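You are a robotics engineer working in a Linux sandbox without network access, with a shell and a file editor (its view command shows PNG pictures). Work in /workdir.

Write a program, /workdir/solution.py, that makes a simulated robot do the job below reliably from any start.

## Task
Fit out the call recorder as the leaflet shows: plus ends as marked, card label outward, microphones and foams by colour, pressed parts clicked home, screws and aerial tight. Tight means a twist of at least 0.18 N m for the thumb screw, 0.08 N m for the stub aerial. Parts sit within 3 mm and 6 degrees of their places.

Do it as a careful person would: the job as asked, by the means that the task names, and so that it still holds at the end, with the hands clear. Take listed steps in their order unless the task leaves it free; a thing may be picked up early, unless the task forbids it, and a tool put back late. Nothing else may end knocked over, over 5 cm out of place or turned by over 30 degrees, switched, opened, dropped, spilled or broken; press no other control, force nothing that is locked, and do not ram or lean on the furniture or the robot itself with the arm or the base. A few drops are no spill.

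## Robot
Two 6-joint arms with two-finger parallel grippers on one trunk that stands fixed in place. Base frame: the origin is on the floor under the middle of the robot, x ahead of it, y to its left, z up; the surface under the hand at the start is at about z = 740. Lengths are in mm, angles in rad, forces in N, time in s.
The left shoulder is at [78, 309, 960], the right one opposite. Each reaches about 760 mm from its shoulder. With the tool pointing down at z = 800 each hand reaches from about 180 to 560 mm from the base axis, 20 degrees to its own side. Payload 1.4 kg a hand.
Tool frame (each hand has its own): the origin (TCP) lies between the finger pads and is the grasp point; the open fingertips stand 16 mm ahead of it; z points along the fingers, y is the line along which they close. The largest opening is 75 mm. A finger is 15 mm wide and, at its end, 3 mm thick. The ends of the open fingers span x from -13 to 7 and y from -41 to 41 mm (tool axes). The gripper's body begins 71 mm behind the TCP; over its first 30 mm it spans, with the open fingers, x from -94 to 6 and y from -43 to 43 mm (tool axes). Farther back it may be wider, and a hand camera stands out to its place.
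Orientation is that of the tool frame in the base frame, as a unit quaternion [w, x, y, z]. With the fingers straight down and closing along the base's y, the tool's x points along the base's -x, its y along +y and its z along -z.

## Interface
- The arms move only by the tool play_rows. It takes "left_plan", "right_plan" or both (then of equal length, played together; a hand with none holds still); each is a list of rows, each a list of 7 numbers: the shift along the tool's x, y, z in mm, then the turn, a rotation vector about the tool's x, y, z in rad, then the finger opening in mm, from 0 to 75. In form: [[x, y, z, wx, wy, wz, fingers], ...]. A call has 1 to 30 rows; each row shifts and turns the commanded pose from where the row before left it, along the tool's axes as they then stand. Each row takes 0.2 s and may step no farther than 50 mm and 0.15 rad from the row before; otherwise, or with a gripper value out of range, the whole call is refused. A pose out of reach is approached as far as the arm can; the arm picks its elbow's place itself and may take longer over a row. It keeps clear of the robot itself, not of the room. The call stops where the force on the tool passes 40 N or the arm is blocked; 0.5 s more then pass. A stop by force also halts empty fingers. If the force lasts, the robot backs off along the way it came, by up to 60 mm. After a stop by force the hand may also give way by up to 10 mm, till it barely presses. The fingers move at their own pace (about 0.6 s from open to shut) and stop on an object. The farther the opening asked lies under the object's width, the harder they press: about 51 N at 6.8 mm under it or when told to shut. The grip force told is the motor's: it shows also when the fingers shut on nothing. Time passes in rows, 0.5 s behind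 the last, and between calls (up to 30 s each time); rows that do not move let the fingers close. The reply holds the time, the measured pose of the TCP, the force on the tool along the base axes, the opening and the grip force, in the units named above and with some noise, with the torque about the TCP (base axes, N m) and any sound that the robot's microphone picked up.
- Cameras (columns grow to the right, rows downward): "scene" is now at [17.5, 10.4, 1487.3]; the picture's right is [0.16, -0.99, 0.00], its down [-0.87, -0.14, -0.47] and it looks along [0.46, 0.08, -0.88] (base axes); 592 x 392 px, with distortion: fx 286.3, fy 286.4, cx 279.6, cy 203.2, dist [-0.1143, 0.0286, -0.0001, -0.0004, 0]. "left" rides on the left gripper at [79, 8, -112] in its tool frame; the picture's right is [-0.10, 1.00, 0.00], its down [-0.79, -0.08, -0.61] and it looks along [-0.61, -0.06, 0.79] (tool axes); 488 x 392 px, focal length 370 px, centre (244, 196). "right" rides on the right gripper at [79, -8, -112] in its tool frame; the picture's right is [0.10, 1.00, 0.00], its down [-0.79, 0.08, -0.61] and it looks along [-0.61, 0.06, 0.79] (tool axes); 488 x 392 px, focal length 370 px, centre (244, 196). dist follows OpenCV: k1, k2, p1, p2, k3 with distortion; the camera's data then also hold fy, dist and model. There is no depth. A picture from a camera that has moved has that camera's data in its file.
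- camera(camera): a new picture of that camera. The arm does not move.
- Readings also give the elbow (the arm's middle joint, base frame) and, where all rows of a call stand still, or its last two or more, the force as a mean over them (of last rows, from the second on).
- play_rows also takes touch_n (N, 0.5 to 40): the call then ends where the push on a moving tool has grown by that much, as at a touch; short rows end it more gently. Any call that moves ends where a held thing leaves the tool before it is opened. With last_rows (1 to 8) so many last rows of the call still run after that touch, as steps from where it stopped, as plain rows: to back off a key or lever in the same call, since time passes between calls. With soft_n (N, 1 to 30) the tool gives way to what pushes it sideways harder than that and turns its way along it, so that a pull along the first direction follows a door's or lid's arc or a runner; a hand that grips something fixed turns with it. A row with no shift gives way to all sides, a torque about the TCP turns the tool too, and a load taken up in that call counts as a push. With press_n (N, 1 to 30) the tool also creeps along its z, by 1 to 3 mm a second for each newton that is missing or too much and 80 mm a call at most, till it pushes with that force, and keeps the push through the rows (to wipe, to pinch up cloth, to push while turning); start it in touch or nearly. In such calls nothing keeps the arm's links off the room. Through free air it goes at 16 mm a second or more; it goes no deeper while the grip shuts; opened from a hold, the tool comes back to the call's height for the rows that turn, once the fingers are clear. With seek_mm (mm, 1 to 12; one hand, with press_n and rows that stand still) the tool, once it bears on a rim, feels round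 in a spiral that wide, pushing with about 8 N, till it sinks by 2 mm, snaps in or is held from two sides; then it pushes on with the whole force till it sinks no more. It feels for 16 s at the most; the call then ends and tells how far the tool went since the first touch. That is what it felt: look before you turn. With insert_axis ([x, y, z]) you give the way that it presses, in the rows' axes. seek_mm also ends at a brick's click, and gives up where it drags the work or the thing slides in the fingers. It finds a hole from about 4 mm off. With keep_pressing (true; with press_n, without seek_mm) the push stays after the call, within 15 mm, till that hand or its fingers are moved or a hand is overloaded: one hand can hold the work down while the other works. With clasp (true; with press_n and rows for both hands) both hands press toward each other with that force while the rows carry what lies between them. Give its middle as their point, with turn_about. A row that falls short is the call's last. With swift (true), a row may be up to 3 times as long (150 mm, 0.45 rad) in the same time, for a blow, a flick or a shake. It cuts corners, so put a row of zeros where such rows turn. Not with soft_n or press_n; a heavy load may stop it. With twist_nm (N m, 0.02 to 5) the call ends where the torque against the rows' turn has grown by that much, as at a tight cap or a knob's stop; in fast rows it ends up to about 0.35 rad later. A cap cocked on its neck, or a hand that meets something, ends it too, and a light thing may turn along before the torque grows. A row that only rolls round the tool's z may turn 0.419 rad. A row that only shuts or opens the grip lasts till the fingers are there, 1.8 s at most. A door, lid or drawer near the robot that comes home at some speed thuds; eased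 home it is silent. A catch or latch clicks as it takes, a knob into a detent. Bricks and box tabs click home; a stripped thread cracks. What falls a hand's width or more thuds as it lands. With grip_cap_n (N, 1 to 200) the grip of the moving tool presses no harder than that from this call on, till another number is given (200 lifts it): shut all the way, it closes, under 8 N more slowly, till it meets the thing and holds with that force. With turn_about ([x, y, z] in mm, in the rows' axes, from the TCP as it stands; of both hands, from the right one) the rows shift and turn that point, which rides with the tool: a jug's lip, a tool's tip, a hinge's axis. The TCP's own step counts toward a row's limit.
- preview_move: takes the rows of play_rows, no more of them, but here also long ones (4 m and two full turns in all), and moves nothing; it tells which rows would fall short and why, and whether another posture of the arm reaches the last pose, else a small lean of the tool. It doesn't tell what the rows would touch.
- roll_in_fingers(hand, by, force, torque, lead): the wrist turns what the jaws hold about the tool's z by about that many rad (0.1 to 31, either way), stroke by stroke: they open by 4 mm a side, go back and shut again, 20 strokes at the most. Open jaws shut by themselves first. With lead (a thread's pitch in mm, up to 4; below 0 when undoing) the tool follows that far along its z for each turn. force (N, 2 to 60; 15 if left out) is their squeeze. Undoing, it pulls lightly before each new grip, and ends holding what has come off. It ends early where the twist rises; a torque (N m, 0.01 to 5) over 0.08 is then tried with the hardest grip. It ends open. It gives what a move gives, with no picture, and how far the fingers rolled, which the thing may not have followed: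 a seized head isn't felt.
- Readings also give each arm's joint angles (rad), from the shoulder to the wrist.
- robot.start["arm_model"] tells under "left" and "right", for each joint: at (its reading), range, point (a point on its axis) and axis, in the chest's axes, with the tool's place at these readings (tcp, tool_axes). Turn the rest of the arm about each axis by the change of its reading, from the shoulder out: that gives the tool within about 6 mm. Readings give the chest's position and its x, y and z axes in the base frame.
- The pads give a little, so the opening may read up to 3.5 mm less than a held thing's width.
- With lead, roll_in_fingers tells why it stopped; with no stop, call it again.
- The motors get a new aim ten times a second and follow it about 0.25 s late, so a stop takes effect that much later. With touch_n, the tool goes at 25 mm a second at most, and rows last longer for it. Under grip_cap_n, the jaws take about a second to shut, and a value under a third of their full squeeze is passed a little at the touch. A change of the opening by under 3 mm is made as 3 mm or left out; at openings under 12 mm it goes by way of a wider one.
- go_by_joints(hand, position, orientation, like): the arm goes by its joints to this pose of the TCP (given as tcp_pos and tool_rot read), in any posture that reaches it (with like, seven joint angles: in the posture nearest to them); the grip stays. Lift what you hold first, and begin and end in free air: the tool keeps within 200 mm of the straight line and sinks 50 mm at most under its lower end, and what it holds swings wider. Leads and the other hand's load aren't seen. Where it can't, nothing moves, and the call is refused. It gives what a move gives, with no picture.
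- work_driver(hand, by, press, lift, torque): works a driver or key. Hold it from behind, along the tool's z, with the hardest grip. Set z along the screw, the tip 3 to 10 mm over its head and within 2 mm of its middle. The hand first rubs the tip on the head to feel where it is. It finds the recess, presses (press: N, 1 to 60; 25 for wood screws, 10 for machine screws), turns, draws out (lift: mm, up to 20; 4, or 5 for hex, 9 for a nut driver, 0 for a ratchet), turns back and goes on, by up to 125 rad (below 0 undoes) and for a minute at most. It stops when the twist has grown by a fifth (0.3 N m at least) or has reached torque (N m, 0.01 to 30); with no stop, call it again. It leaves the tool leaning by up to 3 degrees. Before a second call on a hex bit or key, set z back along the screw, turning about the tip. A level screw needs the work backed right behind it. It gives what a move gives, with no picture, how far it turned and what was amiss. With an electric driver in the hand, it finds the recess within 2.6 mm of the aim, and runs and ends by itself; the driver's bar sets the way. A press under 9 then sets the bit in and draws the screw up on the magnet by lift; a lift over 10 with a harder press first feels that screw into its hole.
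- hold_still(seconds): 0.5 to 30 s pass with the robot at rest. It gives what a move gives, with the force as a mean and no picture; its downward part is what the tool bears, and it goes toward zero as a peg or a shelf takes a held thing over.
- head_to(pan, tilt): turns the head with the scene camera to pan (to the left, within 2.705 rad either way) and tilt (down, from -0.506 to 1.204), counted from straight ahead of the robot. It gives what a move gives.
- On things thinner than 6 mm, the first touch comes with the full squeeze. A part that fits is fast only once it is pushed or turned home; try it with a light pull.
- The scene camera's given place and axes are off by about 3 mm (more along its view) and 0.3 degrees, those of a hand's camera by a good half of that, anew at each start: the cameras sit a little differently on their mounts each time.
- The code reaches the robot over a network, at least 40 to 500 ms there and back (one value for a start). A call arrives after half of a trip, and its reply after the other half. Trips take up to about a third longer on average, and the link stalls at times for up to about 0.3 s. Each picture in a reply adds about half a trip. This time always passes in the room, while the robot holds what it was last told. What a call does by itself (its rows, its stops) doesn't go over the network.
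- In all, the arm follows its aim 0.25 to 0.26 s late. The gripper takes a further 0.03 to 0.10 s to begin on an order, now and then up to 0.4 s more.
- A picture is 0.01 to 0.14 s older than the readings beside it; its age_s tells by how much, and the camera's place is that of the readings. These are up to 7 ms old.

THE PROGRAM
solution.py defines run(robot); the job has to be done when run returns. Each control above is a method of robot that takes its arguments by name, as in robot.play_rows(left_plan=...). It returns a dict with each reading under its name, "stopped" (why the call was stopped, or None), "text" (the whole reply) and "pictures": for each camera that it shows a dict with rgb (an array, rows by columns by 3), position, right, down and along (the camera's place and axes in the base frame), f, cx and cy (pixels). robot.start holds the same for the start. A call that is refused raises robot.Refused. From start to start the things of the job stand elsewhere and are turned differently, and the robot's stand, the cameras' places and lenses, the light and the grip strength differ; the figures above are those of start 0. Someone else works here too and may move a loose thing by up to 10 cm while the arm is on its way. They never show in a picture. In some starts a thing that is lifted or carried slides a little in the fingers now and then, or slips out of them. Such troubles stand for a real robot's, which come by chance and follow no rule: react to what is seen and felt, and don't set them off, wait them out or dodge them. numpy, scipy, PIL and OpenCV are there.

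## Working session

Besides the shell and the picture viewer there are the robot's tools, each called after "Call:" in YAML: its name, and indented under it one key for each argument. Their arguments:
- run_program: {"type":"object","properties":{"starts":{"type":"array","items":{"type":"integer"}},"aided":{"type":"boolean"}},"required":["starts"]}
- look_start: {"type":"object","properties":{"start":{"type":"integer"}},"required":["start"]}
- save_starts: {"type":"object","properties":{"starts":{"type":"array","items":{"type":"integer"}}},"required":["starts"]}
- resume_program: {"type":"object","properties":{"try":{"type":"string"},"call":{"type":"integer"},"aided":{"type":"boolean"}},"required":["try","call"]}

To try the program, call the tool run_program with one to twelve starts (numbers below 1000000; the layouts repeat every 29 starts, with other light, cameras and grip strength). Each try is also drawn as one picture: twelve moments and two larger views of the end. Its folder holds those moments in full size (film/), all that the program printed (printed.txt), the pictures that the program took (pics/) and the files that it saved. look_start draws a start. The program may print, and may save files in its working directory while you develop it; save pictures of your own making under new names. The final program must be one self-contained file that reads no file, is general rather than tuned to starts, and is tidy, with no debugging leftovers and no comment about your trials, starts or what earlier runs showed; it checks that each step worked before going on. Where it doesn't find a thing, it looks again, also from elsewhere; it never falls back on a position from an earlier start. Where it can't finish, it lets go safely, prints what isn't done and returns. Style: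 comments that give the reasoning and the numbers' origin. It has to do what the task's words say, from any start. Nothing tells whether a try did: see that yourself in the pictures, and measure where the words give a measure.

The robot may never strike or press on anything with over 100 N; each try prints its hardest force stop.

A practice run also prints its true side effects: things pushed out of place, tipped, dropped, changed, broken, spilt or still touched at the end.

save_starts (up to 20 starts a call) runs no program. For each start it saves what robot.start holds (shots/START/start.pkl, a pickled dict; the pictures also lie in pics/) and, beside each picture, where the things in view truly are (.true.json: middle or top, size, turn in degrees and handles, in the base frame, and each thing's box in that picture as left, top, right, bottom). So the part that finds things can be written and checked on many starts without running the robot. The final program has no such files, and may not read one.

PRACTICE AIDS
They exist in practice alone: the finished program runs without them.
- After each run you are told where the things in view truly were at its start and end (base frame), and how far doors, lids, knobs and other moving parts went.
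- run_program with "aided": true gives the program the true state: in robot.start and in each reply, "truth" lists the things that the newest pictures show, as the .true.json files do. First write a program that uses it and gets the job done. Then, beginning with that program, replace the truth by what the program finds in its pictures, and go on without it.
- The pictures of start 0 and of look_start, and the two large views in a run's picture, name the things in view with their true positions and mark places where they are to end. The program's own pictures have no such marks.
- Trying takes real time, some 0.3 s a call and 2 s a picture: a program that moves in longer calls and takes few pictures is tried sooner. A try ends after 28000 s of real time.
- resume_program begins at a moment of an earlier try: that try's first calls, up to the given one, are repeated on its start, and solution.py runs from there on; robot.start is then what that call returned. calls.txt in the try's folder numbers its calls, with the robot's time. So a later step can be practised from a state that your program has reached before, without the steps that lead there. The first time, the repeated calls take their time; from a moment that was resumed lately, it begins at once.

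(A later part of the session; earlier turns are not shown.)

```bash
cd /workdir; cat dev/p1_math.py dev/p2_models.py
```

```text
import copy

import cv2
import numpy as np
from scipy.spatial.transform import Rotation

# ---------------------------------------------------------------- geometry
# Poses are 4 x 4 matrices, lengths are in mm and angles in rad.
X, Y, Z = np.eye(3)


def unit(v):
    v = np.asarray(v, float)
    return v / (np.linalg.norm(v, axis=-1, keepdims=True) + 1e-12)


def norm(v):
    return float(np.linalg.norm(v))


def shift(*p):
    T = np.eye(4)
    T[:3, 3] = p if len(p) == 3 else p[0]
    return T


def turn(vector):
    T = np.eye(4)
    T[:3, :3] = cv2.Rodrigues(np.asarray(vector, float))[0]
    return T


def frame(x, z, origin):
    """The pose with this z axis, and its x axis as near to x as can be."""
    z = unit(z)
    y = unit(np.cross(z, x))
    T = shift(origin)
    T[:3, :3] = np.array([np.cross(y, z), y, z]).T
    return T


def inv(T):
    out = np.eye(4)
    out[:3, :3] = T[:3, :3].T
    out[:3, 3] = -T[:3, :3].T @ T[:3, 3]
    return out


def apply(T, points):
    return np.asarray(points, float) @ T[:3, :3].T + T[:3, 3]


def rotvec(T):
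    return Rotation.from_matrix(T[:3, :3]).as_rotvec()


def nudge(x):
    """The pose of a shift x[:3] and a rotation vector x[3:6]."""
    T = turn(x[3:6])
    T[:3, 3] = x[:3]
    return T


def gap(A, B):
    """Shift and turn from pose A to pose B, in A's axes."""
    D = inv(A) @ B
    return np.r_[D[:3, 3], rotvec(D)]


def about(point, x):
    """The motion nudge(x) with its turn about `point`."""
    return shift(point) @ nudge(x) @ shift(-np.asarray(point, float))


def lever(T, origin, point):
    """Maps a small motion about `origin`, in T's axes, to that of `point` in the base's."""
    R = T[:3, :3]
    return np.block([[R, np.cross(R.T, point - origin).T], [np.zeros((3, 3)), R]])


def yaw_of(T):
    return float(np.arctan2(T[1, 0], T[0, 0]))


def wrap(angle):
    return (angle + np.pi) % (2 * np.pi) - np.pi


def circle(radius, centre, n=24):
    a = 2 * np.pi * np.arange(n) / n
    return np.c_[radius * np.cos(a), radius * np.sin(a), np.zeros(n)] + centre


def square(n):
    """A grid of n by n points between -1 and 1."""
    return np.stack(np.meshgrid(*[np.linspace(-1, 1, n)] * 2), -1).reshape(-1, 2)


class Mesh:
    """Convex coloured faces. Faces that are not 'sure' hide what lies behind
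    them, but their edges are not looked for in a picture."""

    def __init__(self):
        self.faces, self.colour, self.sure = [], [], []

    def face(self, points, colour, sure=True):
        self.faces.append(np.asarray(points, float))
        self.colour.append(colour)
        self.sure.append(sure)

    def loft(self, rings, colours, sure=True):
        """Skin over rings (anticlockwise seen from the last one). One colour
        for each band; the two ends come first and last. None leaves it out."""
        rings = np.asarray(rings, float)
        if colours[0] is not None:
            self.face(rings[0][::-1], colours[0], sure)
        for a, b, colour in zip(rings, rings[1:], colours[1:]):
            for i in range(len(a) if colour is not None else 0):
                self.face([a[i - 1], a[i], b[i], b[i - 1]], colour, sure)
        if colours[-1] is not None:
            self.face(rings[-1], colours[-1], sure)

    def box(self, xs, ys, zs, colour, sure=True):
        (x0, x1), (y0, y1) = sorted(xs), sorted(ys)
        self.loft([[(x0, y0, z), (x1, y0, z), (x1, y1, z), (x0, y1, z)] for z in zs], [colour] * 3, sure)

    def lathe(self, profile, colours, centre=(0, 0), sure=True):
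        """A body of revolution from (radius, height) pairs."""
        self.loft([circle(r, (*centre, z)) for r, z in profile], colours, sure)

    def patch(self, xs, ys, z, colour, sure=True):
        (x0, x1), (y0, y1) = sorted(xs), sorted(ys)
        self.face([(x0, y0, z), (x1, y0, z), (x1, y1, z), (x0, y1, z)], colour, sure)

    def done(self, creases=False):
        """Finds the edges. Without `creases` only outlines and borders between
        colours count, since shading is hard to foresee on small round things."""
        self.colour = np.array(self.colour)
        self.points = np.vstack(self.faces)
        self.start = np.cumsum([0] + [len(f) for f in self.faces])
        self.normal = unit([np.cross(f, np.roll(f, -1, 0)).sum(0) for f in self.faces])
        owners = {}
        for k, f in enumerate(self.faces):
            keys = [tuple(p) for p in f.round(3)]
            for i in range(len(f) if self.sure[k] else 0):
                edge = (self.start[k] + (i - 1) % len(f), self.start[k] + i)
                owners.setdefault(frozenset((keys[i - 1], keys[i])), [edge]).append(k)
        self.edge = np.array([o[0] for o in owners.values()], int).reshape(-1, 2)
        self.sides = np.array([(o[1], o[-1]) for o in owners.values()], int).reshape(-1, 2)
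        a, b = self.sides.T
        self.sharp = ((a == b) | (self.colour[a] != self.colour[b])
                      | (creases & ((self.normal[a] * self.normal[b]).sum(1) < 0.8)))
        return self

    def dots(self, step):
        """About one point for each `step` squared of the surface: its place, its
        normal times the area it stands for, and its colour."""
        corners, owner = zip(*[(f[[0, i, i + 1]], k) for k, f in enumerate(self.faces) for i in range(1, len(f) - 1)])
        a, b, c = np.array(corners).transpose(1, 0, 2)
        total = np.cumsum(np.linalg.norm(np.cross(b - a, c - a), axis=1) / 2)
        n = int(total[-1] / step ** 2)
        k = np.searchsorted(total, (np.arange(n) + 0.5) * total[-1] / n)
        s, t = (np.arange(n)[:, None] * r % 1 for r in (0.7548777, 0.5698403))      # spread evenly
        points = a[k] + np.sqrt(s) * (b[k] - a[k] + t * (c[k] - b[k]))
        face = np.array(owner)[k]
        return points, self.normal[face] * total[-1] / n, self.colour[face]
from p1_math import *

# ------------------------------------------------------------------ models
# Sizes were measured from pictures of the parts, and colours are as they look
# from above once the table's is scaled to MAT's. Each thing's z axis points up as it
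# stands or is fitted, from its lowest point; a cell's runs from minus to plus.
TABLE = 740.0
MAT, GREEN, GREY, HOLE, BLACK, STEEL, BRASS, RED, YELLOW, ORANGE, BLUE, WHITE, WOOD, PAPER = range(14)
PAINTS = np.float32([(180, 166, 136), (80, 84, 55), (106, 101, 89), (18, 17, 14), (46, 44, 40), (118, 113, 103),
                     (140, 100, 42), (145, 44, 35), (180, 142, 32), (165, 100, 45), (50, 58, 78), (215, 206, 192),
                     (187, 156, 109), (205, 195, 177)])

# Places in the case: x runs along the deck toward the yellow socket, y toward the deck.
FLOOR, RIM, DECK, LID_TOP = 7.0, 28.0, 40.0, 45.0
CRADLES = [(-56, 2), (-56, -44), (8, 2), (8, -44)]
SLOT, RING, STUD = (66, -46), (66, 2), (0, 60.3)
BOSSES = [(-102.2, -21), (102.2, -21)]
SOCKETS = {"red": (-85, 60.3), "yellow": (85, 60.3)}
HOLDER = shift(-78, -35, 8.6)       # where the card stands on the board


def slab(xs, ys, zs):
    """A box for the collision test."""
    low, high = np.sort([xs, ys, zs], 1).T
    return shift((low + high) / 2), (high - low) / 2, False


def drum(radius, zs, centre=(0, 0)):
    """An upright cylinder for the collision test."""
    return shift(*centre, np.mean(zs)), np.array([radius, radius, (zs[1] - zs[0]) / 2]), True


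class Kind:
    """A sort of thing: how it looks, the room it takes and how it can rest.
    A rest is (tilt of its axis, height of its middle over what it rests on)."""

    def __init__(self, mesh, solids, rests=((0, None),), turns=1, weight=0.0):
        self.mesh, self.solids, self.weight = mesh, solids, weight      # the weight in N, where it matters
        self.turns = turns          # how often it looks the same in a full turn; 0 if round
        self.length = mesh.points[:, 2].max()
        self.middle = np.array([0, 0, self.length / 2])
        self.size = np.linalg.norm(mesh.points - self.middle, axis=1).max()
        self.big = self.size > 100
        self.rests = [(tilt, self.length / 2 if height is None else height) for tilt, height in rests]
        self.dots = mesh.dots(self.size / (9 if self.big else 6.5))
        balls = []
        for pose, half, is_round in solids:
            r = min(half.min(), 14)
            lines = [np.linspace(r - h, h - r, int((h - r) / max(r, 8) + 1.8)) for h in half]
            points = np.stack(np.meshgrid(*lines), -1).reshape(-1, 3)
            if is_round:
                points = points[np.hypot(*points[:, :2].T) <= half[0] - r + 0.01] if r == half[0] else \
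                    np.vstack([circle(half[0] - r, (0, 0, z), 8) for z in lines[2]])
            balls += [(*p, r) for p in apply(pose, points)]
        self.balls = np.array(balls)


def make_case():
    m = Mesh()
    m.box((-115, 115), (39.7, 81), (2.6, DECK), GREEN)
    m.loft([[(d - 115, d - 81, z), (115 - d, d - 81, z), (115 - d, 38.8 - d, z), (d - 115, 38.8 - d, z)]
            for d, z in ((0, 2.6), (0, RIM), (2.8, RIM), (2.8, FLOOR))], [None, GREEN, GREEN, GREEN, GREY])
    m.lathe([(2.9, DECK), (2.9, 48)], [None, BRASS, BRASS], STUD)
    m.lathe([(12.9, FLOOR), (12.9, 15.3), (9.9, 15.3), (9.9, FLOOR + 0.1)], [None, BLACK, BLACK, BLACK, GREY], RING)
    m.box((51, 81), (-51.5, -40.5), (FLOOR, 19), GREY, sure=False)
    solids = [slab((-115, 115), (39.7, 81), (0, DECK)), slab((-115, 115), (-81, 39), (0, FLOOR)),
              slab((-115, 115), (-81, -78.2), (0, RIM)), slab((-115, 115), (36, 39), (0, RIM)),
              drum(3, (DECK, 49), STUD), drum(13, (FLOOR, 16), RING), slab((51, 81), (-51.5, -40.5), (FLOOR, 20))]
    for s, colour, boss, socket in zip((-1, 1), (RED, YELLOW), BOSSES, SOCKETS.values()):
        m.box((s * 92.15, s * 112.2), (-30.1, -11.9), (FLOOR, RIM + 0.3), GREEN)
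        m.face(circle(3.07, (*boss, RIM + 0.4)), HOLE)
        m.face(circle(14, (*socket, DECK + 0.1), 32), colour)
        m.face(circle(6.1, (*socket, DECK + 0.2)), HOLE)
        solids += [slab((s * 112, s * 115), (-81, 39), (0, RIM)), slab((s * 92, s * 113), (-30, -12), (0, RIM))]
    for x, y in CRADLES:
        m.patch((x + 1.2, x + 12.2), (y - 2, y + 2), FLOOR + 0.1, RED)
        m.patch((x + 4.7, x + 8.7), (y - 5.5, y + 5.5), FLOOR + 0.1, RED)
        for s in (-1, 1):
            m.box((x + s * 26, x + s * 29), (y - 7, y + 7), (FLOOR, 27.7), STEEL, sure=False)
            for t in (-1, 1):
                m.box((x + s * 16.85, x + s * 22.25), (y + t * 13.65, y + t * 15.65), (FLOOR, 21.1), BLACK)
            solids += [slab((x + s * 25, x + s * 29), (y - 7, y + 7), (FLOOR, 28)),
                       slab((x + s * 17, x + s * 22), (y - 15.6, y + 15.6), (FLOOR, 21))]
    return Kind(m.done(creases=True), solids, weight=8.5)


def make_lid():
    m = Mesh()
    m.box((-115, 115), (-59.9, 59.9), (6, 22.8), GREEN)       # it stands on four tabs, 6 mm high
    m.loft([[(d - 35, d - 7, z), (35 - d, d - 7, z), (35 - d, 7 - d, z), (d - 35, 7 - d, z)]
            for d, z in ((0.3, 22.8), (0.3, 39.3), (1.7, 41))], [None, BLACK, BLACK, BLACK])       # the handle
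    for x, _ in BOSSES:
        m.face(circle(3.5, (x, 0, 22.9)), HOLE)
    return Kind(m.done(creases=True), [slab((-115, 115), (-60, 60), (0, 23)), slab((-35, 35), (-7, 7), (23, 41))],
                turns=2, weight=2.2)


def make_plank(length, width, height, fittings=()):
    m, boxes = Mesh(), [((-length, length), (-width, width), (0, height)), *fittings]
    for box in boxes:
        m.box(*box, WOOD, sure=box is boxes[0])
    return Kind(m.done(creases=True), [slab(*box) for box in boxes], turns=2)


def make_leaflet():
    """An A3 sheet on a stand, leaning back by 33 degrees. It is known by its three darkest pictures."""
    lean, m, dark = turn(0.57 * Y), Mesh(), Mesh()
    m.face(apply(lean, [(0, 210, 2), (0, -210, 2), (0, -210, 301), (0, 210, 301)]), PAPER)
    for corners in ([(-77, 14), (-173, 14), (-173, 81), (-77, 81)], [(69, 42), (3, 14), (-19, 53), (45, 76)],
                    [(190, 136), (128, 112), (111, 135), (172, 159)]):
        for mesh in (m, dark):
            mesh.face(apply(lean, [(-0.3, y, z) for y, z in corners]), GREEN)
    kind = Kind(m.done(), [(lean @ shift(20, 0, 150), np.array([25, 212, 158]), False)])
    kind.dots = dark.done().dots(8)
    return kind


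def make_card():
    m = Mesh()
    m.box((-11.95, 11.95), (-1, 1), (0, 32), BLUE)
    m.face([(-9.7, -1.1, 14.6), (9.7, -1.1, 14.6), (9.7, -1.1, 29.1), (-9.7, -1.1, 29.1)], WHITE)
    return Kind(m.done(), [slab((-12, 12), (-1.5, 1.5), (0, 32))])


def make_round(profile, colours, drums, rests, shiny=None):
    """A turned part. The edges of its shiny steel end are not relied on."""
    m = Mesh()
    m.lathe(profile, colours)
    if shiny:
        m.lathe(shiny, [STEEL] * len(shiny) + [None], sure=False)
    return Kind(m.done(), [drum(r, zs) for r, *zs in drums], rests, turns=0)


def make_microphone(colour):
    return make_round([(9.7, 12.2), (10.1, 12.6), (10.1, 31.4), (9.7, 31.8), (7.8, 31.8), (7.8, 63.5), (6.1, 65.2)],
                      [colour] * 5 + [BLACK] * 3, [(5, 0, 12), (10.5, 12, 32), (8, 32, 65)],
                      [(1.64, 10), (0, 20.6)], shiny=[(4, 0), (4.9, 1), (4.9, 12.2)])


def make_foam(colour):
    return make_round([(13.5, 0), (15.9, 3), (15.9, 28.8), (13.2, 37)], [colour] * 5, [(16, 0, 38)], [(0, None), (1.57, 16)])


CASE, LID, LEAFLET, CARD = make_case(), make_lid(), make_leaflet(), make_card()
BLOCK = make_plank(120, 60.2, 30)
# The board has sixteen pegs and, at x = -78, the card's holder.
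BOARD = make_plank(110, 65, 8.6, [((-93, -63), (-40, -30), (8.6, 21))] + [
    ((x - 3, x + 3), (y - 2, y + 2), (8.6, 13)) for x in (-23, 14, 51, 88) for y in (-46.7, -23.3, 23.3, 46.7)])
CELL = make_round([(10.8, 0), (12.7, 0), (12.7, 31.6), (12.7, 47.4), (12.5, 48.1), (10.8, 48.1)],
                  [STEEL, BLUE, BLUE, ORANGE, BLUE, BLUE, STEEL], [(13, 0, 48.5)], [(1.571, 13), (0, None)])
DRIER = make_round([(8.7, 0), (9.35, 0.7), (9.35, 9.1), (9.35, 20.9), (9.35, 29.3), (8.7, 30)],
                   [WHITE, WHITE, WHITE, ORANGE, WHITE, WHITE, WHITE], [(9.5, 0, 30)], [(0, None), (1.571, 9.5)])
SCREW = make_round([(11.4, 31.8), (12.75, 33.1), (12.75, 44.4), (11.4, 45.8)], [BLACK] * 5,
                   [(3, 0, 23), (6, 23, 32), (12.7, 32, 46)], [(1.571, 12.6), (1.26, 9), (0, 0)],
                   shiny=[(1.7, 0), (2.7, 1.5), (2.7, 23), (6, 23), (6, 31.8)])
AERIAL = make_round([(10.4, 0), (10.4, 4.7), (10.4, 20), (4.4, 27), (4.4, 60.2), (3.4, 68.3)],
                    [BRASS, BRASS] + [BLACK] * 5, [(10.5, 0, 23), (4.5, 23, 69)], [(0, None), (1.571, 10.5), (1.71, 7.5)])
MICROPHONES = {"red": make_microphone(RED), "yellow": make_microphone(YELLOW)}
FOAMS = {"red": make_foam(RED), "yellow": make_foam(YELLOW)}

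# A finger's sections: z, x of its far edge, y of its inner and outer faces. Its near face is at x = 6.2.
SECTIONS = np.array([(-61, -76, 3.1, 24.5), (-53.1, -66.5, 3.1, 25.25), (-10.6, -29.6, 0.97, 7.55),
                     (2.7, -16.8, 0, 5.17), (16.2, -4.65, 0.03, 2.8)])


def make_finger(s):
    m = Mesh()
    m.loft([[(x, s * a, z), (6.2, s * a, z), (6.2, s * b, z), (x, s * b, z)][::s] for z, x, a, b in SECTIONS], [BLACK] * 6)
    if s > 0:
        m.box((-12, 6.5), (-36, 25), (-72, -61), BLACK, sure=False)       # its rack
    return m.done()


def make_body():
    m = Mesh()
    m.box((-92, 4), (-43, 43), (-105, -71), BLACK, sure=False)
    return m.done()


FINGERS, BODY = {s: make_finger(s) for s in (-1, 1)}, make_body()
```

```bash
cd /workdir; cat dev/p4_arm.py
```

```text
from p3_vision import *

# --------------------------------------------------------------------- arm
# Joint angles q are counted from the posture with the upper arm upright and
# the tool straight down; the lengths are those of robot.start["arm_model"].
HALF = np.pi / 2
LOW = np.array([-2.58, -1.536, 0.035 - HALF, -1.536 - HALF, -1.536, -2.059])
HIGH = np.array([2.58, 2.059, 3.054 - HALF, 1.536 - HALF, 1.536, 2.059])
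LINKS = [(Z, (0, 0, 0)), (Y, (20, 0, 0)), (Y, (0, 0, 264)), (Y, (245, 0, 60)), (X, (0, 0, -74)), (Z, (0, 0, 0))]
DOWN = turn(np.pi * Y)
FLANGE = DOWN @ shift(44, 0, 166.3)
FOREARM, BEND = np.hypot(245, 60), np.arctan2(245, 60)
# The hand cameras' mean places on the tool; each start's own is measured.
MOUNT = {"left": shift(78.55, 8.07, -110.89) @ turn((-0.4940, -0.5450, 1.6024)),
         "right": shift(79.19, -7.81, -111.47) @ turn((-0.5327, -0.4831, 1.4159))}
# Measured on the joints: stiffness in N mm / rad, the lag behind the command
# that friction causes, and half the play between motor and link, in rad.
STIFF = np.array([80, 80, 80, 10, 10, 10]) * 1e3
DRAG = np.array([5.5, 21, 13, 12, 10, 9]) * 1e-3
PLAY = np.array([3, 0, 0, 0, 1.5, 1.5]) * 1e-3
# What a fit of joint offsets and the foot's place leaves over, in mm and rad.
STRAY = np.repeat([0.6, 0.003], 3)


def chain(q):
    """The six joints' frames and the tool's, seen from the arm's foot."""
    frames, T = [], np.eye(4)
    for (axis, offset), angle in zip(LINKS, q):
        step = turn(axis * angle)
        step[:3, 3] = offset
        T = T @ step
        frames.append(T)
    return frames + [T @ FLANGE]


def angles(T):
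    """The inverse of chain() with the elbow up; None out of reach."""
    wrist = T[:3, 3] - T[:3, :3] @ (44, 0, 166.3)
    swing = np.arctan2(wrist[1], wrist[0])
    M = (turn(-swing * Z) @ T @ DOWN)[:3, :3]
    pitch = np.arctan2(M[0, 2], M[2, 2])
    x, z = np.hypot(*wrist[:2]) - 20 + 74 * np.sin(pitch), wrist[2] + 74 * np.cos(pitch)
    cos = (x * x + z * z - 264 ** 2 - FOREARM ** 2) / (2 * 264 * FOREARM)
    if abs(cos) > 1:
        return None
    elbow = np.arccos(cos)
    shoulder = np.arctan2(x, z) - np.arctan2(FOREARM * np.sin(elbow), 264 + FOREARM * cos)
    return np.array([swing, shoulder, elbow - BEND, pitch - shoulder - elbow + BEND,
                     np.arcsin(min(max(-M[1, 2], -1), 1)), np.arctan2(M[1, 0], M[1, 1])])


def slack(q):
    """How far a posture is from the joints' ends and from the stretched elbow."""
    return float(min((q - LOW).min(), (HIGH - q).min(), q[2] + BEND - 0.15))


def jacobian(frames, point):
    """Shift of a point, and the turn, for each joint (base axes)."""
    axes = np.array([F[:3, :3] @ axis for F, (axis, _) in zip(frames, LINKS)])
    return np.vstack([np.cross(axes, point - np.array([F[:3, 3] for F in frames[:6]])).T, axes.T])


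def finger_balls():
    """Balls (x, y, z, radius) that fill the finger on the +y side when shut."""
    balls = []
    for z in (14.8, 10, 5, 0, -6, -13, -21, -30, -40, -50, -60):
        far, inner, outer = (np.interp(z, SECTIONS[:, 0], SECTIONS[:, k]) for k in (1, 2, 3))
        r = (outer - inner) / 2
        balls += [(x, inner + r, z, r) for x in np.linspace(far + r, 6.4 - r, int((6.4 - far) / (4 + r)) + 1)]
    return np.array(balls)


FINGER = finger_balls()
PALM = np.array([(x, y, -86, 15) for x in (-79, -56, -33, -9) for y in (-29, -10, 10, 29)]
                + [(x, y, z, 4) for x in (-90, 2) for y in np.linspace(-40, 40, 7) for z in (-75, -97)]
                + [(-44, 0, z, 34) for z in (-115, -140, -166)]
                + [(x, 0, -124, 10) for x in range(-5, 80, 14)]       # the camera's stalk
                + [(86, 0, -122, 26)], float)                         # the camera, on either hand


def hand_balls(opening):
    finger = FINGER + (0, opening / 2, 0, 0)
    return np.vstack([finger, finger * (1, -1, 1, 1), PALM])


def moved(T, balls):
    return np.c_[apply(T, balls[:, :3]), balls[:, 3]]


def read_pose(reply, name):
    T = shift(reply[name + "_tcp_pos"])
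    T[:3, :3] = Rotation.from_quat(np.roll(reply[name + "_tool_rot"], -1)).as_matrix()
    return T


def camera_pose(picture):
    return frame(picture["right"], picture["along"], picture["position"])


class Obstacles:
    """Boxes and cylinders, as (pose, half sizes, is round), and the table."""

    def __init__(self, solids, balls=None):
        self.poses = np.array([s[0] for s in solids]).reshape(-1, 4, 4)
        self.half = np.array([s[1] for s in solids], float).reshape(-1, 3)
        self.round = np.array([s[2] for s in solids], bool)
        self.span = np.einsum("kij,kj->ki", np.abs(self.poses[:, :3, :3]), self.half)
        self.balls = balls      # the other arm

    def distances(self, balls, far=30.0, table=True):
        """Each ball's distance from the nearest obstacle, `far` at most."""
        p, r = balls[:, :3], balls[:, 3]
        out = np.minimum(p[:, 2] - TABLE, far + r) if table else far + r
        close = (np.abs(p[:, None] - self.poses[:, :3, 3]) < self.span + (r + far)[:, None, None]).all(-1)
        i, k = np.nonzero(close)
        local = np.abs(np.einsum("ni,nij->nj", p[i] - self.poses[k, :3, 3], self.poses[k, :3, :3]))
        local[:, 0] = np.where(self.round[k], np.hypot(local[:, 0], local[:, 1]), local[:, 0])
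        local[self.round[k], 1] = -1e3
        d = local - self.half[k]
        np.minimum.at(out, i, np.sqrt((np.maximum(d, 0) ** 2).sum(1)) + np.minimum(d.max(1, initial=-1e3), 0))
        if self.balls is not None:
            # The robot keeps its arms apart by itself; 20 mm more spares it that.
            big = np.flatnonzero(r > 12)
            apart = np.linalg.norm(p[big, None] - self.balls[:, :3], axis=-1) - self.balls[:, 3]
            out[big] = np.minimum(out[big], apart.min(1) - 20)
        return out - r

    def clearance(self, balls, **options):
        return float(self.distances(balls, **options).min())


class Belief:
    """A Kalman filter over the errors of arms, cameras and things. Each look
    ties a thing to a camera, and so mends both by what is least sure."""

    def __init__(self):
        self.cov, self.nodes = np.zeros((0, 0)), []

    def add(self, node, spread):
        node.slot = slice(len(self.cov), len(self.cov) + len(spread))
        self.cov = np.pad(self.cov, (0, len(spread)))
        self.nodes.append(node)
        self.reset(node.slot, spread)

    def reset(self, slot, spread):
        self.cov[slot] = self.cov[:, slot] = 0
        self.loosen(slot, spread)

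    def loosen(self, slot, spread):
        self.cov[slot, slot] += np.diag(np.square(spread))

    def update(self, A, S, x, C):
        """A maps the errors to a motion of covariance S, which was found to be x with covariance C."""
        K = self.cov @ A.T @ np.linalg.inv(S)
        self.cov -= K @ (S - C) @ K.T
        self.cov = (self.cov + self.cov.T) / 2
        for node in self.nodes:
            node.correct(K[node.slot] @ x)


class Body:
    """A thing or the head's camera. It lies at `local` on its parent: the
    base (None), another thing or a hand."""

    def __init__(self, belief, name, kind=None):
        self.belief, self.name, self.kind = belief, name, kind
        self.parent, self.local = None, np.eye(4)
        self.known = self.sure = self.fitted = False        # sure: a hand's camera has seen it there
        self.unseen = None      # which spots of the table are still to be searched for it
        belief.add(self, np.zeros(6))

    @property
    def base(self):
        return np.eye(4) if self.parent is None else self.parent.pose

    @property
    def pose(self):
        return self.base @ self.local

    @property
    def centre(self):
        return apply(self.pose, self.kind.middle if self.kind else np.zeros(3))

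    def rides(self, other):
        return self.parent is other or (isinstance(self.parent, Body) and self.parent.rides(other))

    def put(self, pose, spread, parent=None):
        """Sets the pose, with its scatter in the parent's axes."""
        self.parent, self.known = parent, True
        self.local = inv(self.base) @ pose
        self.belief.reset(self.slot, spread)

    def motion(self, point):
        """How each error of the filter moves a point of this body."""
        A = np.zeros((6, len(self.belief.cov))) if self.parent is None else self.parent.motion(point)
        A[:, self.slot] = lever(self.base, self.centre, point)
        return A

    def correct(self, x):
        self.local = about(apply(self.local, self.kind.middle if self.kind else np.zeros(3)), x) @ self.local


class Arm:
    """One arm. All poses are true ones: the readings' errors (an offset on each
    joint, a misplaced foot and a stray rest at the tool) are measured by eye."""

    def __init__(self, robot, belief, name):
        self.robot, self.belief, self.name = robot, belief, name
        self.side = 1 if name == "left" else -1
        self.stand = shift(60, 300 * self.side, 960)
        self.error = np.zeros(18)
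        belief.add(self, np.r_[[0.015, 0.015, 0.015, 0.035, 0.035, 0.04], [5] * 3, [0.01] * 3, STRAY])
        self.correct(self.error)
        self.mount, self.told_mount = MOUNT[name], None
        self.q = np.zeros(6)
        self.heard = ""
        self.load, self.load_at = 0.0, np.zeros(3)      # a held thing's weight in N, and where on the tool
        self.take(robot.start)
        self.grip = min(self.width, 75)
        self.aim = self.motors.copy()           # the commanded joint angles

    def correct(self, x):
        self.error = self.error + x
        self.foot, self.stray = self.stand @ nudge(self.error[6:12]), nudge(self.error[12:])

    def motion(self, point):
        frames, A = self.frames(self.q), np.zeros((6, len(self.belief.cov)))
        A[:, self.slot] = np.hstack([jacobian(frames, point), lever(self.foot, self.foot[:3, 3], point),
                                     lever(frames[-1], frames[-1][:3, 3], point)])
        return A

    def take(self, reply):
        s, a = self.side, np.radians(np.degrees(reply[self.name + "_joint angles"]).round(1))
        self.weigh(np.array([-s * a[0], a[1], a[3] - HALF, a[4] - HALF, s * (a[5] - HALF), s * a[6]]),
                   read_pose(reply, self.name))
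        self.width = reply[self.name + "_grip_width"]
        self.reply = reply

    def weigh(self, q, read):
        """The angles come in steps of 0.1 degrees (0.6 mrad of error), the tool's
        place to 0.1 mm and its turn to 0.8 mrad; all are weighed together."""
        frames = [self.stand @ F for F in chain(q)]
        T = frames[-1]
        J, noise = jacobian(frames, T[:3, 3]), np.diag((np.repeat([0.1, 8e-4], 3) / 6e-4) ** 2)
        self.motors = q + J.T @ np.linalg.solve(J @ J.T + noise, np.r_[(read - T)[:3, 3], rotvec(read @ inv(T))])
        q = np.clip(self.q, self.motors - PLAY, self.motors + PLAY)
        # The stray error belongs to a posture, so it fades as the arm moves on.
        keep, part = np.exp(-norm(q - self.q) / 0.7), slice(self.slot.stop - 6, self.slot.stop)
        self.belief.cov[part] *= keep
        self.belief.cov[:, part] *= keep
        self.belief.loosen(part, STRAY * np.sqrt(1 - keep ** 2))
        self.correct(np.r_[np.zeros(12), (keep - 1) * self.error[12:]])
        self.q = q

    def frames(self, q):
        frames = [self.foot @ F for F in chain(q + self.error[:6])]
        return frames[:6] + [frames[6] @ self.stray]

    @property
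    def pose(self):
        return self.frames(self.q)[-1]

    @property
    def told(self):
        """The tool's pose as the robot itself reckons it."""
        return self.stand @ chain(self.motors)[-1]

    def solve(self, T, margin=0.07):
        """The readings that put the tool at T, if it can go there."""
        q = angles(inv(self.foot) @ T @ inv(self.stray))
        if q is None or slack(q) < margin or slack(q - self.error[:6]) < margin:
            return None
        return q - self.error[:6]

    def balls(self, q, hand):
        """The arm as balls, given those that ride on the tool."""
        frames = self.frames(q)
        shoulder, elbow, wrist, bend = (frames[k][:3, 3] for k in (1, 2, 3, 4))
        along = np.linspace(0.2, 1, 5)[:, None]
        links = np.vstack([shoulder + (elbow - shoulder) * along, elbow + (wrist - elbow) * along,
                           bend + 40 * frames[3][:3, 0]])
        return np.vstack([moved(frames[-1], hand), np.c_[links, np.full(len(links), 46)]])

    def play(self, aims, **options):
        """Sends commanded joint angles as rows, cut to the rows' limits."""
        rows, last = [], self.aim
        T = chain(last)[-1]
        for aim in aims:
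            # A command beyond the joints' ends would be cut short, and the count of rows lost.
            aim = np.clip(aim, np.maximum(LOW + 0.01, [-9, -9, 0.1 - BEND, -9, -9, -9]), HIGH - 0.01)
            n = int(np.abs(aim - last).max() / 0.12) + 1
            while True:
                poses = [chain(last + (aim - last) * k / n)[-1] for k in range(1, n + 1)]
                steps = [gap(A, B) for A, B in zip([T] + poses, poses)]
                if all(norm(s[:3]) < 48 and norm(s[3:]) < 0.145 for s in steps):
                    break
                n += 1
            rows += [[*map(float, s), float(self.grip)] for s in steps]
            last, T = aim, poses[-1]
        self.aim = last.copy()
        for k in range(0, len(rows), 30):
            self.take(self.robot.play_rows(**{self.name + "_plan": rows[k:k + 30]}, **options))
            self.heard += self.reply["text"]
            if self.reply["stopped"]:
                self.aim = self.motors.copy()
                return False
        return True

    def resync(self):
        """Rows are relative, so after a stop the command is set anew, in free air."""
        T = self.told
        self.aim = self.motors.copy()
        self.take(self.robot.go_by_joints(hand=self.name, position=T[:3, 3].tolist(),
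                                          orientation=np.roll(Rotation.from_matrix(T[:3, :3]).as_quat(), 1).tolist()))

    def sag(self, q):
        """What the command must lead by for the joints to bear the load."""
        frames = self.frames(q)
        return jacobian(frames, apply(frames[-1], self.load_at))[2] * self.load / STIFF if self.load else np.zeros(6)

    def follow(self, path, rest=2, **options):
        """Goes along joint angles, leading each joint by its friction."""
        aims, last = [], self.q
        lead = np.clip(self.aim - self.q - self.sag(self.q), -DRAG - PLAY, DRAG + PLAY)
        for q in path:
            lead = np.where(np.abs(q - last) > 1e-3, np.sign(q - last) * (DRAG + PLAY), lead)
            aims.append(q + lead + self.sag(q))
            last = q
        return self.play(aims + aims[-1:] * rest, **options)

    def eased(self, joints, share):
        """The command with these joints nearer the middle of their friction, so that they stay put."""
        aim, idle = self.aim.copy(), self.motors + self.sag(self.q)
        aim[joints] = (idle + share * (aim - idle))[joints]
        return aim

    def trim(self, tip, error, within, tries=8):
        """Removes error() = (x, y in mm, yaw in rad) at the tool's point `tip` with the
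        wrist alone. Its joints stick and slip, so each one's lag is learnt as it goes."""
        lag = {(j, s): s * DRAG[j] for j in (3, 4, 5) for s in (-1, 1)}
        for k in range(tries + 1):
            miss = error()
            if norm(miss[:2]) < within[0] and abs(miss[2]) < within[1]:
                return True
            if k == tries or norm(miss[:2]) > 12:
                return False
            frames = self.frames(self.q)
            J = jacobian(frames, apply(frames[-1], tip))[[0, 1, 5], 3:]
            n = 3 if abs(miss[2]) > 0.8 * within[1] else 2
            step = np.linalg.solve(J[:n, :n].T @ J[:n, :n] + np.eye(n) * 1e-4, J[:n, :n].T @ miss[:n])
            ways = {3 + i: int(np.sign(d)) for i, d in enumerate(step) if i == 2 or abs(d) * norm(J[:2, i]) > within[0] / 2}
            aim, before, sag = self.eased([0, 1, 2], 1.0 if k else 0.5), self.motors, self.sag(self.q)
            for j, s in ways.items():
                aim[j] = self.q[j] + step[j - 3] + s * PLAY[j] + lag[j, s] + sag[j]
            if not self.play([aim, aim]):
                return False
            for j, s in ways.items():
                lag[j, s] = (aim - self.motors - sag)[j] + s * 1e-3 * (abs(self.motors[j] - before[j]) < 1.2e-3)

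    def arc(self, tip):
        """Where the point `tip` goes for each mm that the shoulder alone lowers it."""
        frames = self.frames(self.q)
        way = jacobian(frames, apply(frames[-1], tip))[:3, 1]
        return way / -way[2], 1 / -way[2]

    def dip(self, tip, depth):
        """Lowers the hand by the shoulder alone, which keeps the other joints where they were trimmed."""
        aim = self.eased([3, 4, 5], 0.3)
        aim[1] = self.motors[1] + self.sag(self.q)[1] + DRAG[1] + depth * self.arc(tip)[1]
        return self.play([aim] * 3)

    def bear(self, tip, q, forces, **options):
        """Stays at the angles q and pushes down at `tip` with each force in turn. Every joint
        gets just the lead that its share of the force needs, so nothing is shoved sideways."""
        frames = self.frames(q)
        share = -jacobian(frames, apply(frames[-1], tip))[2] / STIFF
        return self.play([q + share * (f - self.load) + np.clip(share * f, -DRAG, DRAG) * [0, 1, 1, 0, 0, 0]
                          for f in forces], **options)

    def line(self, T, step=15.0, start=None):
        """Joint angles along the straight way to T; None if it leaves the reach."""
        start = self.pose if start is None else start
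        way = gap(start, T)
        n = int(max(norm(way[:3]) / step, norm(way[3:]) / 0.08)) + 1
        path = [self.solve(start @ nudge(way * k / n), 0.02) for k in range(1, n + 1)]
        return None if any(q is None for q in path) else path

    def set_grip(self, opening, **options):
        self.grip = opening
        return self.play([self.aim], **options)
```

```bash
cd /workdir; cat dev/p5_world.py
```

```text
from p4_arm import *

# ------------------------------------------------------------------- world
HEAD_TILT = 1.03        # with it the head's camera sees the table from edge to edge
RESTING = np.array([1, 1, 0.02, 0.001, 0.001, 0.012])       # scatter of a thing on a level top, for each mm sideways


def log(*a):  # DEV
    pass  # DEV


class World:
    """What the robot believes of the room, and how it looks at it."""

    def __init__(self, robot):
        self.robot, self.belief = robot, Belief()
        self.arms = [Arm(robot, self.belief, name) for name in ("left", "right")]
        self.head = Body(self.belief, "head")
        self.told_head = camera_pose(robot.start["pictures"]["scene"])
        self.head.put(self.told_head, np.repeat([3.5, 0.005], 3))
        self.table = self.spots = None      # its outline, and points all over it
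        self.gains = {}
        self.things = []
        # They are looked for in this order: large and plain things first.
        self.case, self.lid = self.add("case", CASE), self.add("lid", LID)
        self.board, self.block = self.add("board", BOARD), self.add("block", BLOCK)
        self.leaflet = self.add("leaflet", LEAFLET)
        self.foams = {c: self.add(c + " foam", kind) for c, kind in FOAMS.items()}
        self.microphones = {c: self.add(c + " microphone", kind) for c, kind in MICROPHONES.items()}
        self.cells = [self.add(f"cell {k + 1}", CELL) for k in range(4)]
        self.aerial = self.add("aerial", AERIAL)
        self.screws = [self.add(f"screw {k + 1}", SCREW) for k in range(2)]
        self.card, self.drier = self.add("card", CARD), self.add("drier", DRIER)
        for arm in self.arms:
            picture = robot.start["pictures"][arm.name]
            arm.told_mount = inv(arm.told) @ camera_pose(picture)
            self.measure_mount(arm, picture)

    def add(self, name, kind):
        self.things.append(Body(self.belief, name, kind))
        return self.things[-1]

    def known(self, but=()):
        return [b for b in self.things if b.known and b not in but]

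    def items(self, but=()):
        return [(b.kind.mesh, b.pose) for b in self.known(but)]

    def other(self, arm):
        return self.arms[arm is self.arms[0]]

    def held(self, arm):
        return next((b for b in self.things if b.parent is arm), None)

    def inside(self, points):
        """How far points lie inside the table's edge."""
        inward = unit(np.roll(self.table, -1, 0) - self.table) @ [[0, 1], [-1, 0]]
        return (points[..., :2] @ inward.T - (self.table * inward).sum(1)).min(-1)

    def ground(self, points, but=()):
        """The height of the top that lies under each point."""
        points = np.atleast_2d(points)
        z = np.full(len(points), TABLE)
        for b in self.known(but):
            for pose, half, _ in b.kind.solids if b.kind.big and b is not self.leaflet else ():
                if half[0] > 100 and half[1] > 15:
                    T = b.pose @ pose
                    over = (np.abs(apply(inv(T), points)[:, :2]) < half[:2]).all(1)
                    z[over] = np.maximum(z[over], T[2, 3] + half[2])
        return z

    # ---------------------------------------------------------- pictures
    def measure_mount(self, arm, picture):
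        """Finds the camera's place on the hand from the fingers' outlines. It
        differs from the mean by about 1 mm, 2 mm along the view, and 2 mrad."""
        rgb = picture["rgb"].astype(np.float32)
        rgb *= PAINTS[MAT] / np.percentile(rgb.reshape(-1, 3), 70, axis=0).astype(np.float32)
        view = View(rgb, picture["f"], (picture["cx"] - 0.5, picture["cy"] - 0.5), MOUNT[arm.name])
        items = [(FINGERS[s], shift(0, s * arm.width / 2, 0)) for s in (-1, 1)] + [(BODY, np.eye(4))]
        prior, x = np.diag(np.array([1, 1, 2.2, 0.0025, 0.0025, 0.0025]) ** -2.0), np.zeros(6)
        for reach, blur in ((12, 6), (8, 3), (6, 2), (4, 1.4), (3, 1), (3, 0.8)):
            view.pose, H, g = MOUNT[arm.name] @ nudge(x), prior.copy(), prior @ x
            for k in (0, 1):
                outline, local = Outline(view, items, k, most=300), inv(view.pose) @ items[k][1]
                outline.search(reach)
                now = outline.offsets(local)
                miss, weight = outline.match(now, blur)
                weight *= (np.linalg.norm(outline.step, axis=1) > 50) / (1 + blur ** 2)
                J = np.array([(outline.offsets(inv(nudge(d)) @ local) - now) / d.sum() for d in STEPS]).T
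                H, g = H + J.T @ (J * weight[:, None]), g + J.T @ (weight * miss)
            x -= np.linalg.solve(H, g)
        arm.mount = MOUNT[arm.name] @ nudge(x)

    def look(self, carrier):
        """A new picture from an arm or the head, taken at rest."""
        name = "scene" if carrier is self.head else carrier.name
        for _ in range(3):
            picture = self.robot.camera(camera=name)["pictures"][name]
            if carrier is self.head:
                break
            log("still?", gap(carrier.told @ carrier.told_mount, camera_pose(picture)) * (1, 1, 1, 1e3, 1e3, 1e3))  # DEV
            if norm(gap(carrier.told @ carrier.told_mount, camera_pose(picture))[:3]) < 0.8:
                break
            carrier.take(self.robot.hold_still(seconds=0.6))
        return self.view(carrier, picture)

    def view(self, carrier, picture):
        rgb, f = picture["rgb"].astype(np.float32), picture["f"]
        centre = np.array([picture["cx"], picture["cy"]]) - 0.5
        blind = np.zeros(rgb.shape[:2], np.uint8)
        if picture.get("dist") is not None:
            K = np.array([[f, 0, centre[0]], [0, picture["fy"], centre[1]], [0, 0, 1]])
            centre = centre + 30        # room for the corners, which the lens draws in
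            maps = cv2.initUndistortRectifyMap(K, np.array(picture["dist"], float), None, np.array(
                [[f, 0, centre[0]], [0, f, centre[1]], [0, 0, 1]]), (rgb.shape[1] + 60, rgb.shape[0] + 60), cv2.CV_32FC1)
            rgb = np.maximum(cv2.remap(rgb, *maps, cv2.INTER_CUBIC, borderMode=cv2.BORDER_REPLICATE), 0)
            blind = cv2.remap(blind, *maps, cv2.INTER_NEAREST, borderValue=1)
        if carrier is self.head:
            told = camera_pose(picture)
            self.head.local, self.told_head = self.head.local @ inv(self.told_head) @ told, told
        view = View(rgb, f, centre, None)
        view.carrier, view.blind = carrier, blind
        self.aim_view(view)
        for arm in self.arms:
            if arm is carrier:
                view.robot = [(FINGERS[s], inv(arm.mount) @ shift(0, s * arm.width / 2, 0)) for s in (-1, 1)]
                view.robot.append((BODY, inv(arm.mount)))
            else:
                balls = moved(inv(view.pose), arm.balls(arm.q, hand_balls(arm.width)))
                for ball in balls[balls[:, 2] > 40]:
                    u, v = np.clip(view.pixels(ball[:3]), -9999, 9999).astype(int)
                    cv2.circle(blind, (int(u), int(v)), int((1.25 * ball[3] + 8) * f / ball[2]) + 1, 1, -1)
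        self.balance(view)
        return view

    def aim_view(self, view):
        view.pose = self.head.pose if view.carrier is self.head else view.carrier.pose @ view.carrier.mount

    def balance(self, view):
        """Scales the colours so that the bare table looks like MAT, and marks where the table is."""
        h, w = view.blind.shape
        spots = view.at_height(np.stack(np.meshgrid(np.arange(w), np.arange(h)), -1), TABLE)[..., :2]
        if self.table is None:
            bare = (np.abs(spots - (500, 0)) < (230, 520)).all(-1)      # within the arms' reach there is table
        else:
            bare = view.table = self.inside(spots) > 0
        bare = bare & (view.blind == 0) & (Drawing(view, self.items()).owner == -1)
        if bare.sum() > 8000 or view.carrier not in self.gains:
            values = view.raw[bare if bare.sum() > 500 else view.blind == 0]
            level = values.sum(1)
            low, high = np.percentile(level, (40, 85))          # shadows and strays are left out
            self.gains[view.carrier] = PAINTS[MAT] / np.median(values[(level >= low) & (level <= high)], 0)
        view.develop(self.gains[view.carrier])
        if self.table is None:
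            like = (misfit(cv2.blur(view.rgb, (3, 3)), MAT) < 0.8) & (view.blind == 0)
            like &= (np.abs(spots - (550, 0)) < (420, 720)).all(-1)
            like = cv2.morphologyEx(like.astype(np.uint8), cv2.MORPH_OPEN, np.ones((7, 7), np.uint8))
            _, labels, stats, _ = cv2.connectedComponentsWithStats(like)
            corners = cv2.boxPoints(cv2.minAreaRect(spots[labels == 1 + stats[1:, 4].argmax()].astype(np.float32)))
            self.table = cv2.convexHull(corners)[:, 0].astype(float)
            spots = np.mgrid[150:850:50, -700:701:50, TABLE:TABLE + 1].reshape(3, -1).T
            self.spots = spots[self.inside(spots) > 10]
            self.spots[:, 2] += 15
            self.balance(view)

    # ----------------------------------------------------------- measuring
    def doubt(self, view, body):
        """How the filter's errors move a body against a camera, and the covariance
        of that motion with what one look may be off by: some tenths of a pixel
        in an outline mislead most along the line of sight."""
        centre = body.centre
        A = body.motion(centre) - view.carrier.motion(centre)
        ray = centre - view.pose[:3, 3]
        pixel_size = norm(ray) / view.f
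        noise = np.diag(np.repeat([0.3 * pixel_size, (0.35 if body.kind.big else 0.7) * pixel_size / body.kind.size], 3) ** 2)
        noise[:3, :3] += np.outer(ray, ray) * ((0.6 if body.kind.big else 0.7) * pixel_size / body.kind.size) ** 2
        return A, A @ self.belief.cov @ A.T + noise

    def sight(self, view, body, moved_by=0.0, enough=0.33):
        """Measures a body in a view; it may have slid by `moved_by` mm. Returns
        the share of its outline that was found, or 0 if that wasn't enough."""
        self.aim_view(view)
        group = [body] + [b for b in self.known() if b.rides(body)]
        moving, others = [(b.kind.mesh, b.pose) for b in group], self.items(group)
        kept, best = self.belief.cov, None
        for slid in (0.0, moved_by) if moved_by else (0.0,):
            self.belief.cov = kept.copy()
            self.belief.loosen(body.slot, self.freedom(body) * slid)
            A, S = self.doubt(view, body)
            found = fit(view, moving, others, body.centre, S)
            if found and found[1] >= enough:
                x, support, H = found
                strain = x @ np.linalg.solve(S, x)
                # The nearer explanation stands unless it is strained or fits clearly worse.
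                score = support - 0.004 * strain - 0.06 * (slid > 0)
                if best is None or score > best[0]:
                    best = score, support, self.belief.cov, (A, S, x, np.linalg.inv(np.linalg.inv(S) + H))
                if support > 0.72 and strain < 15:
                    break
        self.belief.cov = kept if best is None else best[2]
        if best is not None:
            self.belief.update(*best[3])
            self.aim_view(view)
        return 0.0 if best is None else best[1]

    def shares(self, view):
        """How much of each known thing a view should show, 0 to 1; nothing of small things far off."""
        self.aim_view(view)
        things, owner, out = self.known(), Drawing(view, self.items()).owner, {}
        for body in things:
            local = apply(inv(view.pose) @ body.pose, body.kind.dots[0])
            uv = view.pixels(local)
            own = [k for k, b in enumerate(things) if b is body or b.rides(body)]
            out[body] = np.mean(((uv > 2) & (uv < view.size - 3)).all(1) & (local[:, 2] < (700 if body.kind.big else 480))
                                & (local[:, 2] > 40) & np.isin(pixel(owner, uv), own) & (pixel(view.blind, uv) == 0))
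        return out

    def review(self, view):
        """Measures all that a hand's view should show, and searches it for what is missing."""
        shares = self.shares(view)
        for body in self.known([self.leaflet]):
            if shares[body] > (0.25 if body.kind.big else 0.55) and not (body.fitted and not body.kind.big):
                if self.sight(view, body, 3 if body.sure else 6, 0.4 if body.kind.big else 0.33):
                    body.sure = True
                elif shares[body] > (0.6 if body.kind.big else 0.7) and not (body.fitted or isinstance(body.parent, Arm)):
                    self.lose(body)
        for body in self.search(view, [b for b in self.things if not b.known and not b.kind.big]):
            if self.shares(view)[body] > 0.55:
                body.known = body.sure = bool(self.sight(view, body, 3))
        local = apply(inv(view.pose), self.spots)
        uv, drawing = view.pixels(local), Drawing(view, self.items())
        seen = (((uv > 25) & (uv < view.size - 25)).all(1) & (local[:, 2] > 0) & (local[:, 2] < 480)
                & (pixel(drawing.near, uv) * (local[:, 2] - 25) < 1) & (pixel(view.blind, uv) == 0))
        for body in self.things:
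            body.unseen = body.unseen & ~seen

    def lose(self, body):
        """A thing isn't where it was thought to be; it may be anywhere."""
        log("lost", body.name)
        if body.sure or body.unseen is None:
            body.unseen = np.ones(len(self.spots), bool)
        body.local, body.parent = body.pose, None
        body.known = body.sure = False

    def freedom(self, body, held=False):
        """How a body may shift and turn, in its parent's axes, for each mm that it slides."""
        if held or isinstance(body.parent, Arm):
            return np.array([1, 0.05, 1, 0.003, 0.04, 0.01])        # flat pads hold it in their plane
        if body is self.leaflet:
            return np.array([2, 2, 0.5, 0.001, 0.004, 0.01])        # its stand isn't known exactly
        if body.kind.big:
            return RESTING * (1, 1, 1, 0.1, 0.1, 0.6)
        return np.array([1, 1, 0.15, 0.01, 0.01, 0.035])

    # ----------------------------------------------------------- searching
    def candidates(self, clues, body):
        """The likeliest ways for a body to rest in a view: [(score, mean, pose), ...]."""
        view, kind = clues.view, body.kind
        maps = clues.maps(kind)
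        radius = kind.size * view.f / max(view.pose[2, 3] - TABLE, 60) * 0.85
        heat = cv2.GaussianBlur(np.maximum(maps[0].max(0), 0), (0, 0), 0.3 * radius)
        v, u = np.nonzero((heat >= cv2.dilate(heat, np.ones((5, 5), np.uint8))) & (heat > 0.04))
        seeds = np.c_[u, v][np.argsort(-heat[v, u])]
        seeds = seeds[:5 if kind.big else 16]
        spread = square(9) * 0.65 * radius
        uv, seed = (seeds[:, None] + spread).reshape(-1, 2), np.repeat(np.arange(len(seeds)), len(spread))
        levels = [TABLE] if kind.big else np.unique(np.r_[TABLE, self.ground(view.at_height(uv, TABLE + 25), [body]).round(1)])
        found = {}
        for r, (tilt, height) in enumerate(kind.rests if len(uv) else ()):
            centres = np.vstack([view.at_height(uv, z + height) for z in levels])
            z = centres[:, 2] - height
            fits = kind.big | (np.abs(self.ground(centres, [body]) - z) < 0.2)
            if height < kind.length / 2 - 1 and not tilt:
                fits &= z > TABLE + 25          # sunk into a hole, which only the block and the case have
            centres, owner = centres[fits], np.tile(seed, len(levels))[fits]
            if body is self.leaflet:
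                yaws = [0.0]                    # it faces the robot
            else:
                yaws = np.arange(0, 2 * np.pi / max(kind.turns, 1), np.pi / 8) if tilt or kind.turns else [0.0]
            for yaw in yaws if len(centres) else ():
                total = clues.weigh(kind, maps, turn(yaw * Z) @ turn(tilt * Y), centres, 2)[0]
                for s in np.unique(owner):
                    k = np.where(owner == s, total, -np.inf).argmax()
                    key = (s, r, len(yaws) > 1 and int(yaw / np.pi * 2 + 0.01))
                    if key not in found or total[k] > found[key][0]:
                        found[key] = total[k], centres[k], yaw, tilt
        out = []
        for _, centre, yaw, tilt in sorted(found.values(), key=lambda f: -f[0])[:8]:
            for step in (1, 0.6, 0.35, 0.2, 0.1):
                centres = centre + np.c_[square(5) * kind.size * 0.2 * step, np.zeros(25)]
                tries = [(clues.weigh(kind, maps, turn(a * Z) @ turn(tilt * Y), centres), a)
                         for a in (yaw + step * np.array([0, -0.25, 0.25]) if tilt or kind.turns else [yaw])]
                (total, mean, _), yaw = max(tries, key=lambda t: t[0][0].max())
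                centre = centres[total.argmax()]
            # Where it is a close call, a thing that can stand is taken to stand.
            out.append((total.max() * (1 if tilt else 1.1), mean[total.argmax()], shift(centre) @ turn(yaw * Z) @ turn(tilt * Y) @ shift(-kind.middle)))
        return sorted(out, key=lambda c: -c[0])

    def search(self, view, bodies):
        """Looks for unknown bodies anywhere in a view. Parts resemble each other,
        so whichever explains most takes its place first. Returns those found."""
        if not bodies:
            return []
        self.aim_view(view)
        clues, found = Clues(view, self.items(), 1 if view.carrier is self.head else 4), []
        queue = [[np.inf, None, b] for b in bodies]
        while queue:
            # Large things come first and in their order, as the others lie on and behind them.
            entry = queue[0] if queue[0][2].kind.big else max(queue, key=lambda e: e[0])
            _, pose, body = entry
            if pose is None:
                score, mean, pose = (self.candidates(clues, body) or [(0, 0, None)])[0]
                for e in queue:
                    if e[2].kind is body.kind:
                        e[:2] = score, pose
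                if mean < (0.5 if body.kind.big else 0.12):
                    queue = [e for e in queue if e[2].kind is not body.kind]
                continue
            queue = [[score, None, b] for score, _, b in queue if b is not body]
            self.anchor(view, body, pose)
            if body.kind.big:
                self.sight(view, body, enough=0.25)
            clues.explain(self.items(), view.window(body.kind.mesh, body.pose, 6))
            found.append(body)
        return found

    def anchor(self, view, body, pose):
        """Puts a body where a view shows it; sideways it shares that camera's errors."""
        body.put(pose, np.zeros(6))
        A = view.carrier.motion(body.centre) * np.array([1, 1, 0, 0, 0, 1])[:, None]
        cov = self.belief.cov
        cov[body.slot] = A @ cov
        cov[:, body.slot] = cov @ A.T
        self.belief.loosen(body.slot, self.freedom(body) * (2 + 0.005 * norm(body.centre - view.pose[:3, 3])))
```

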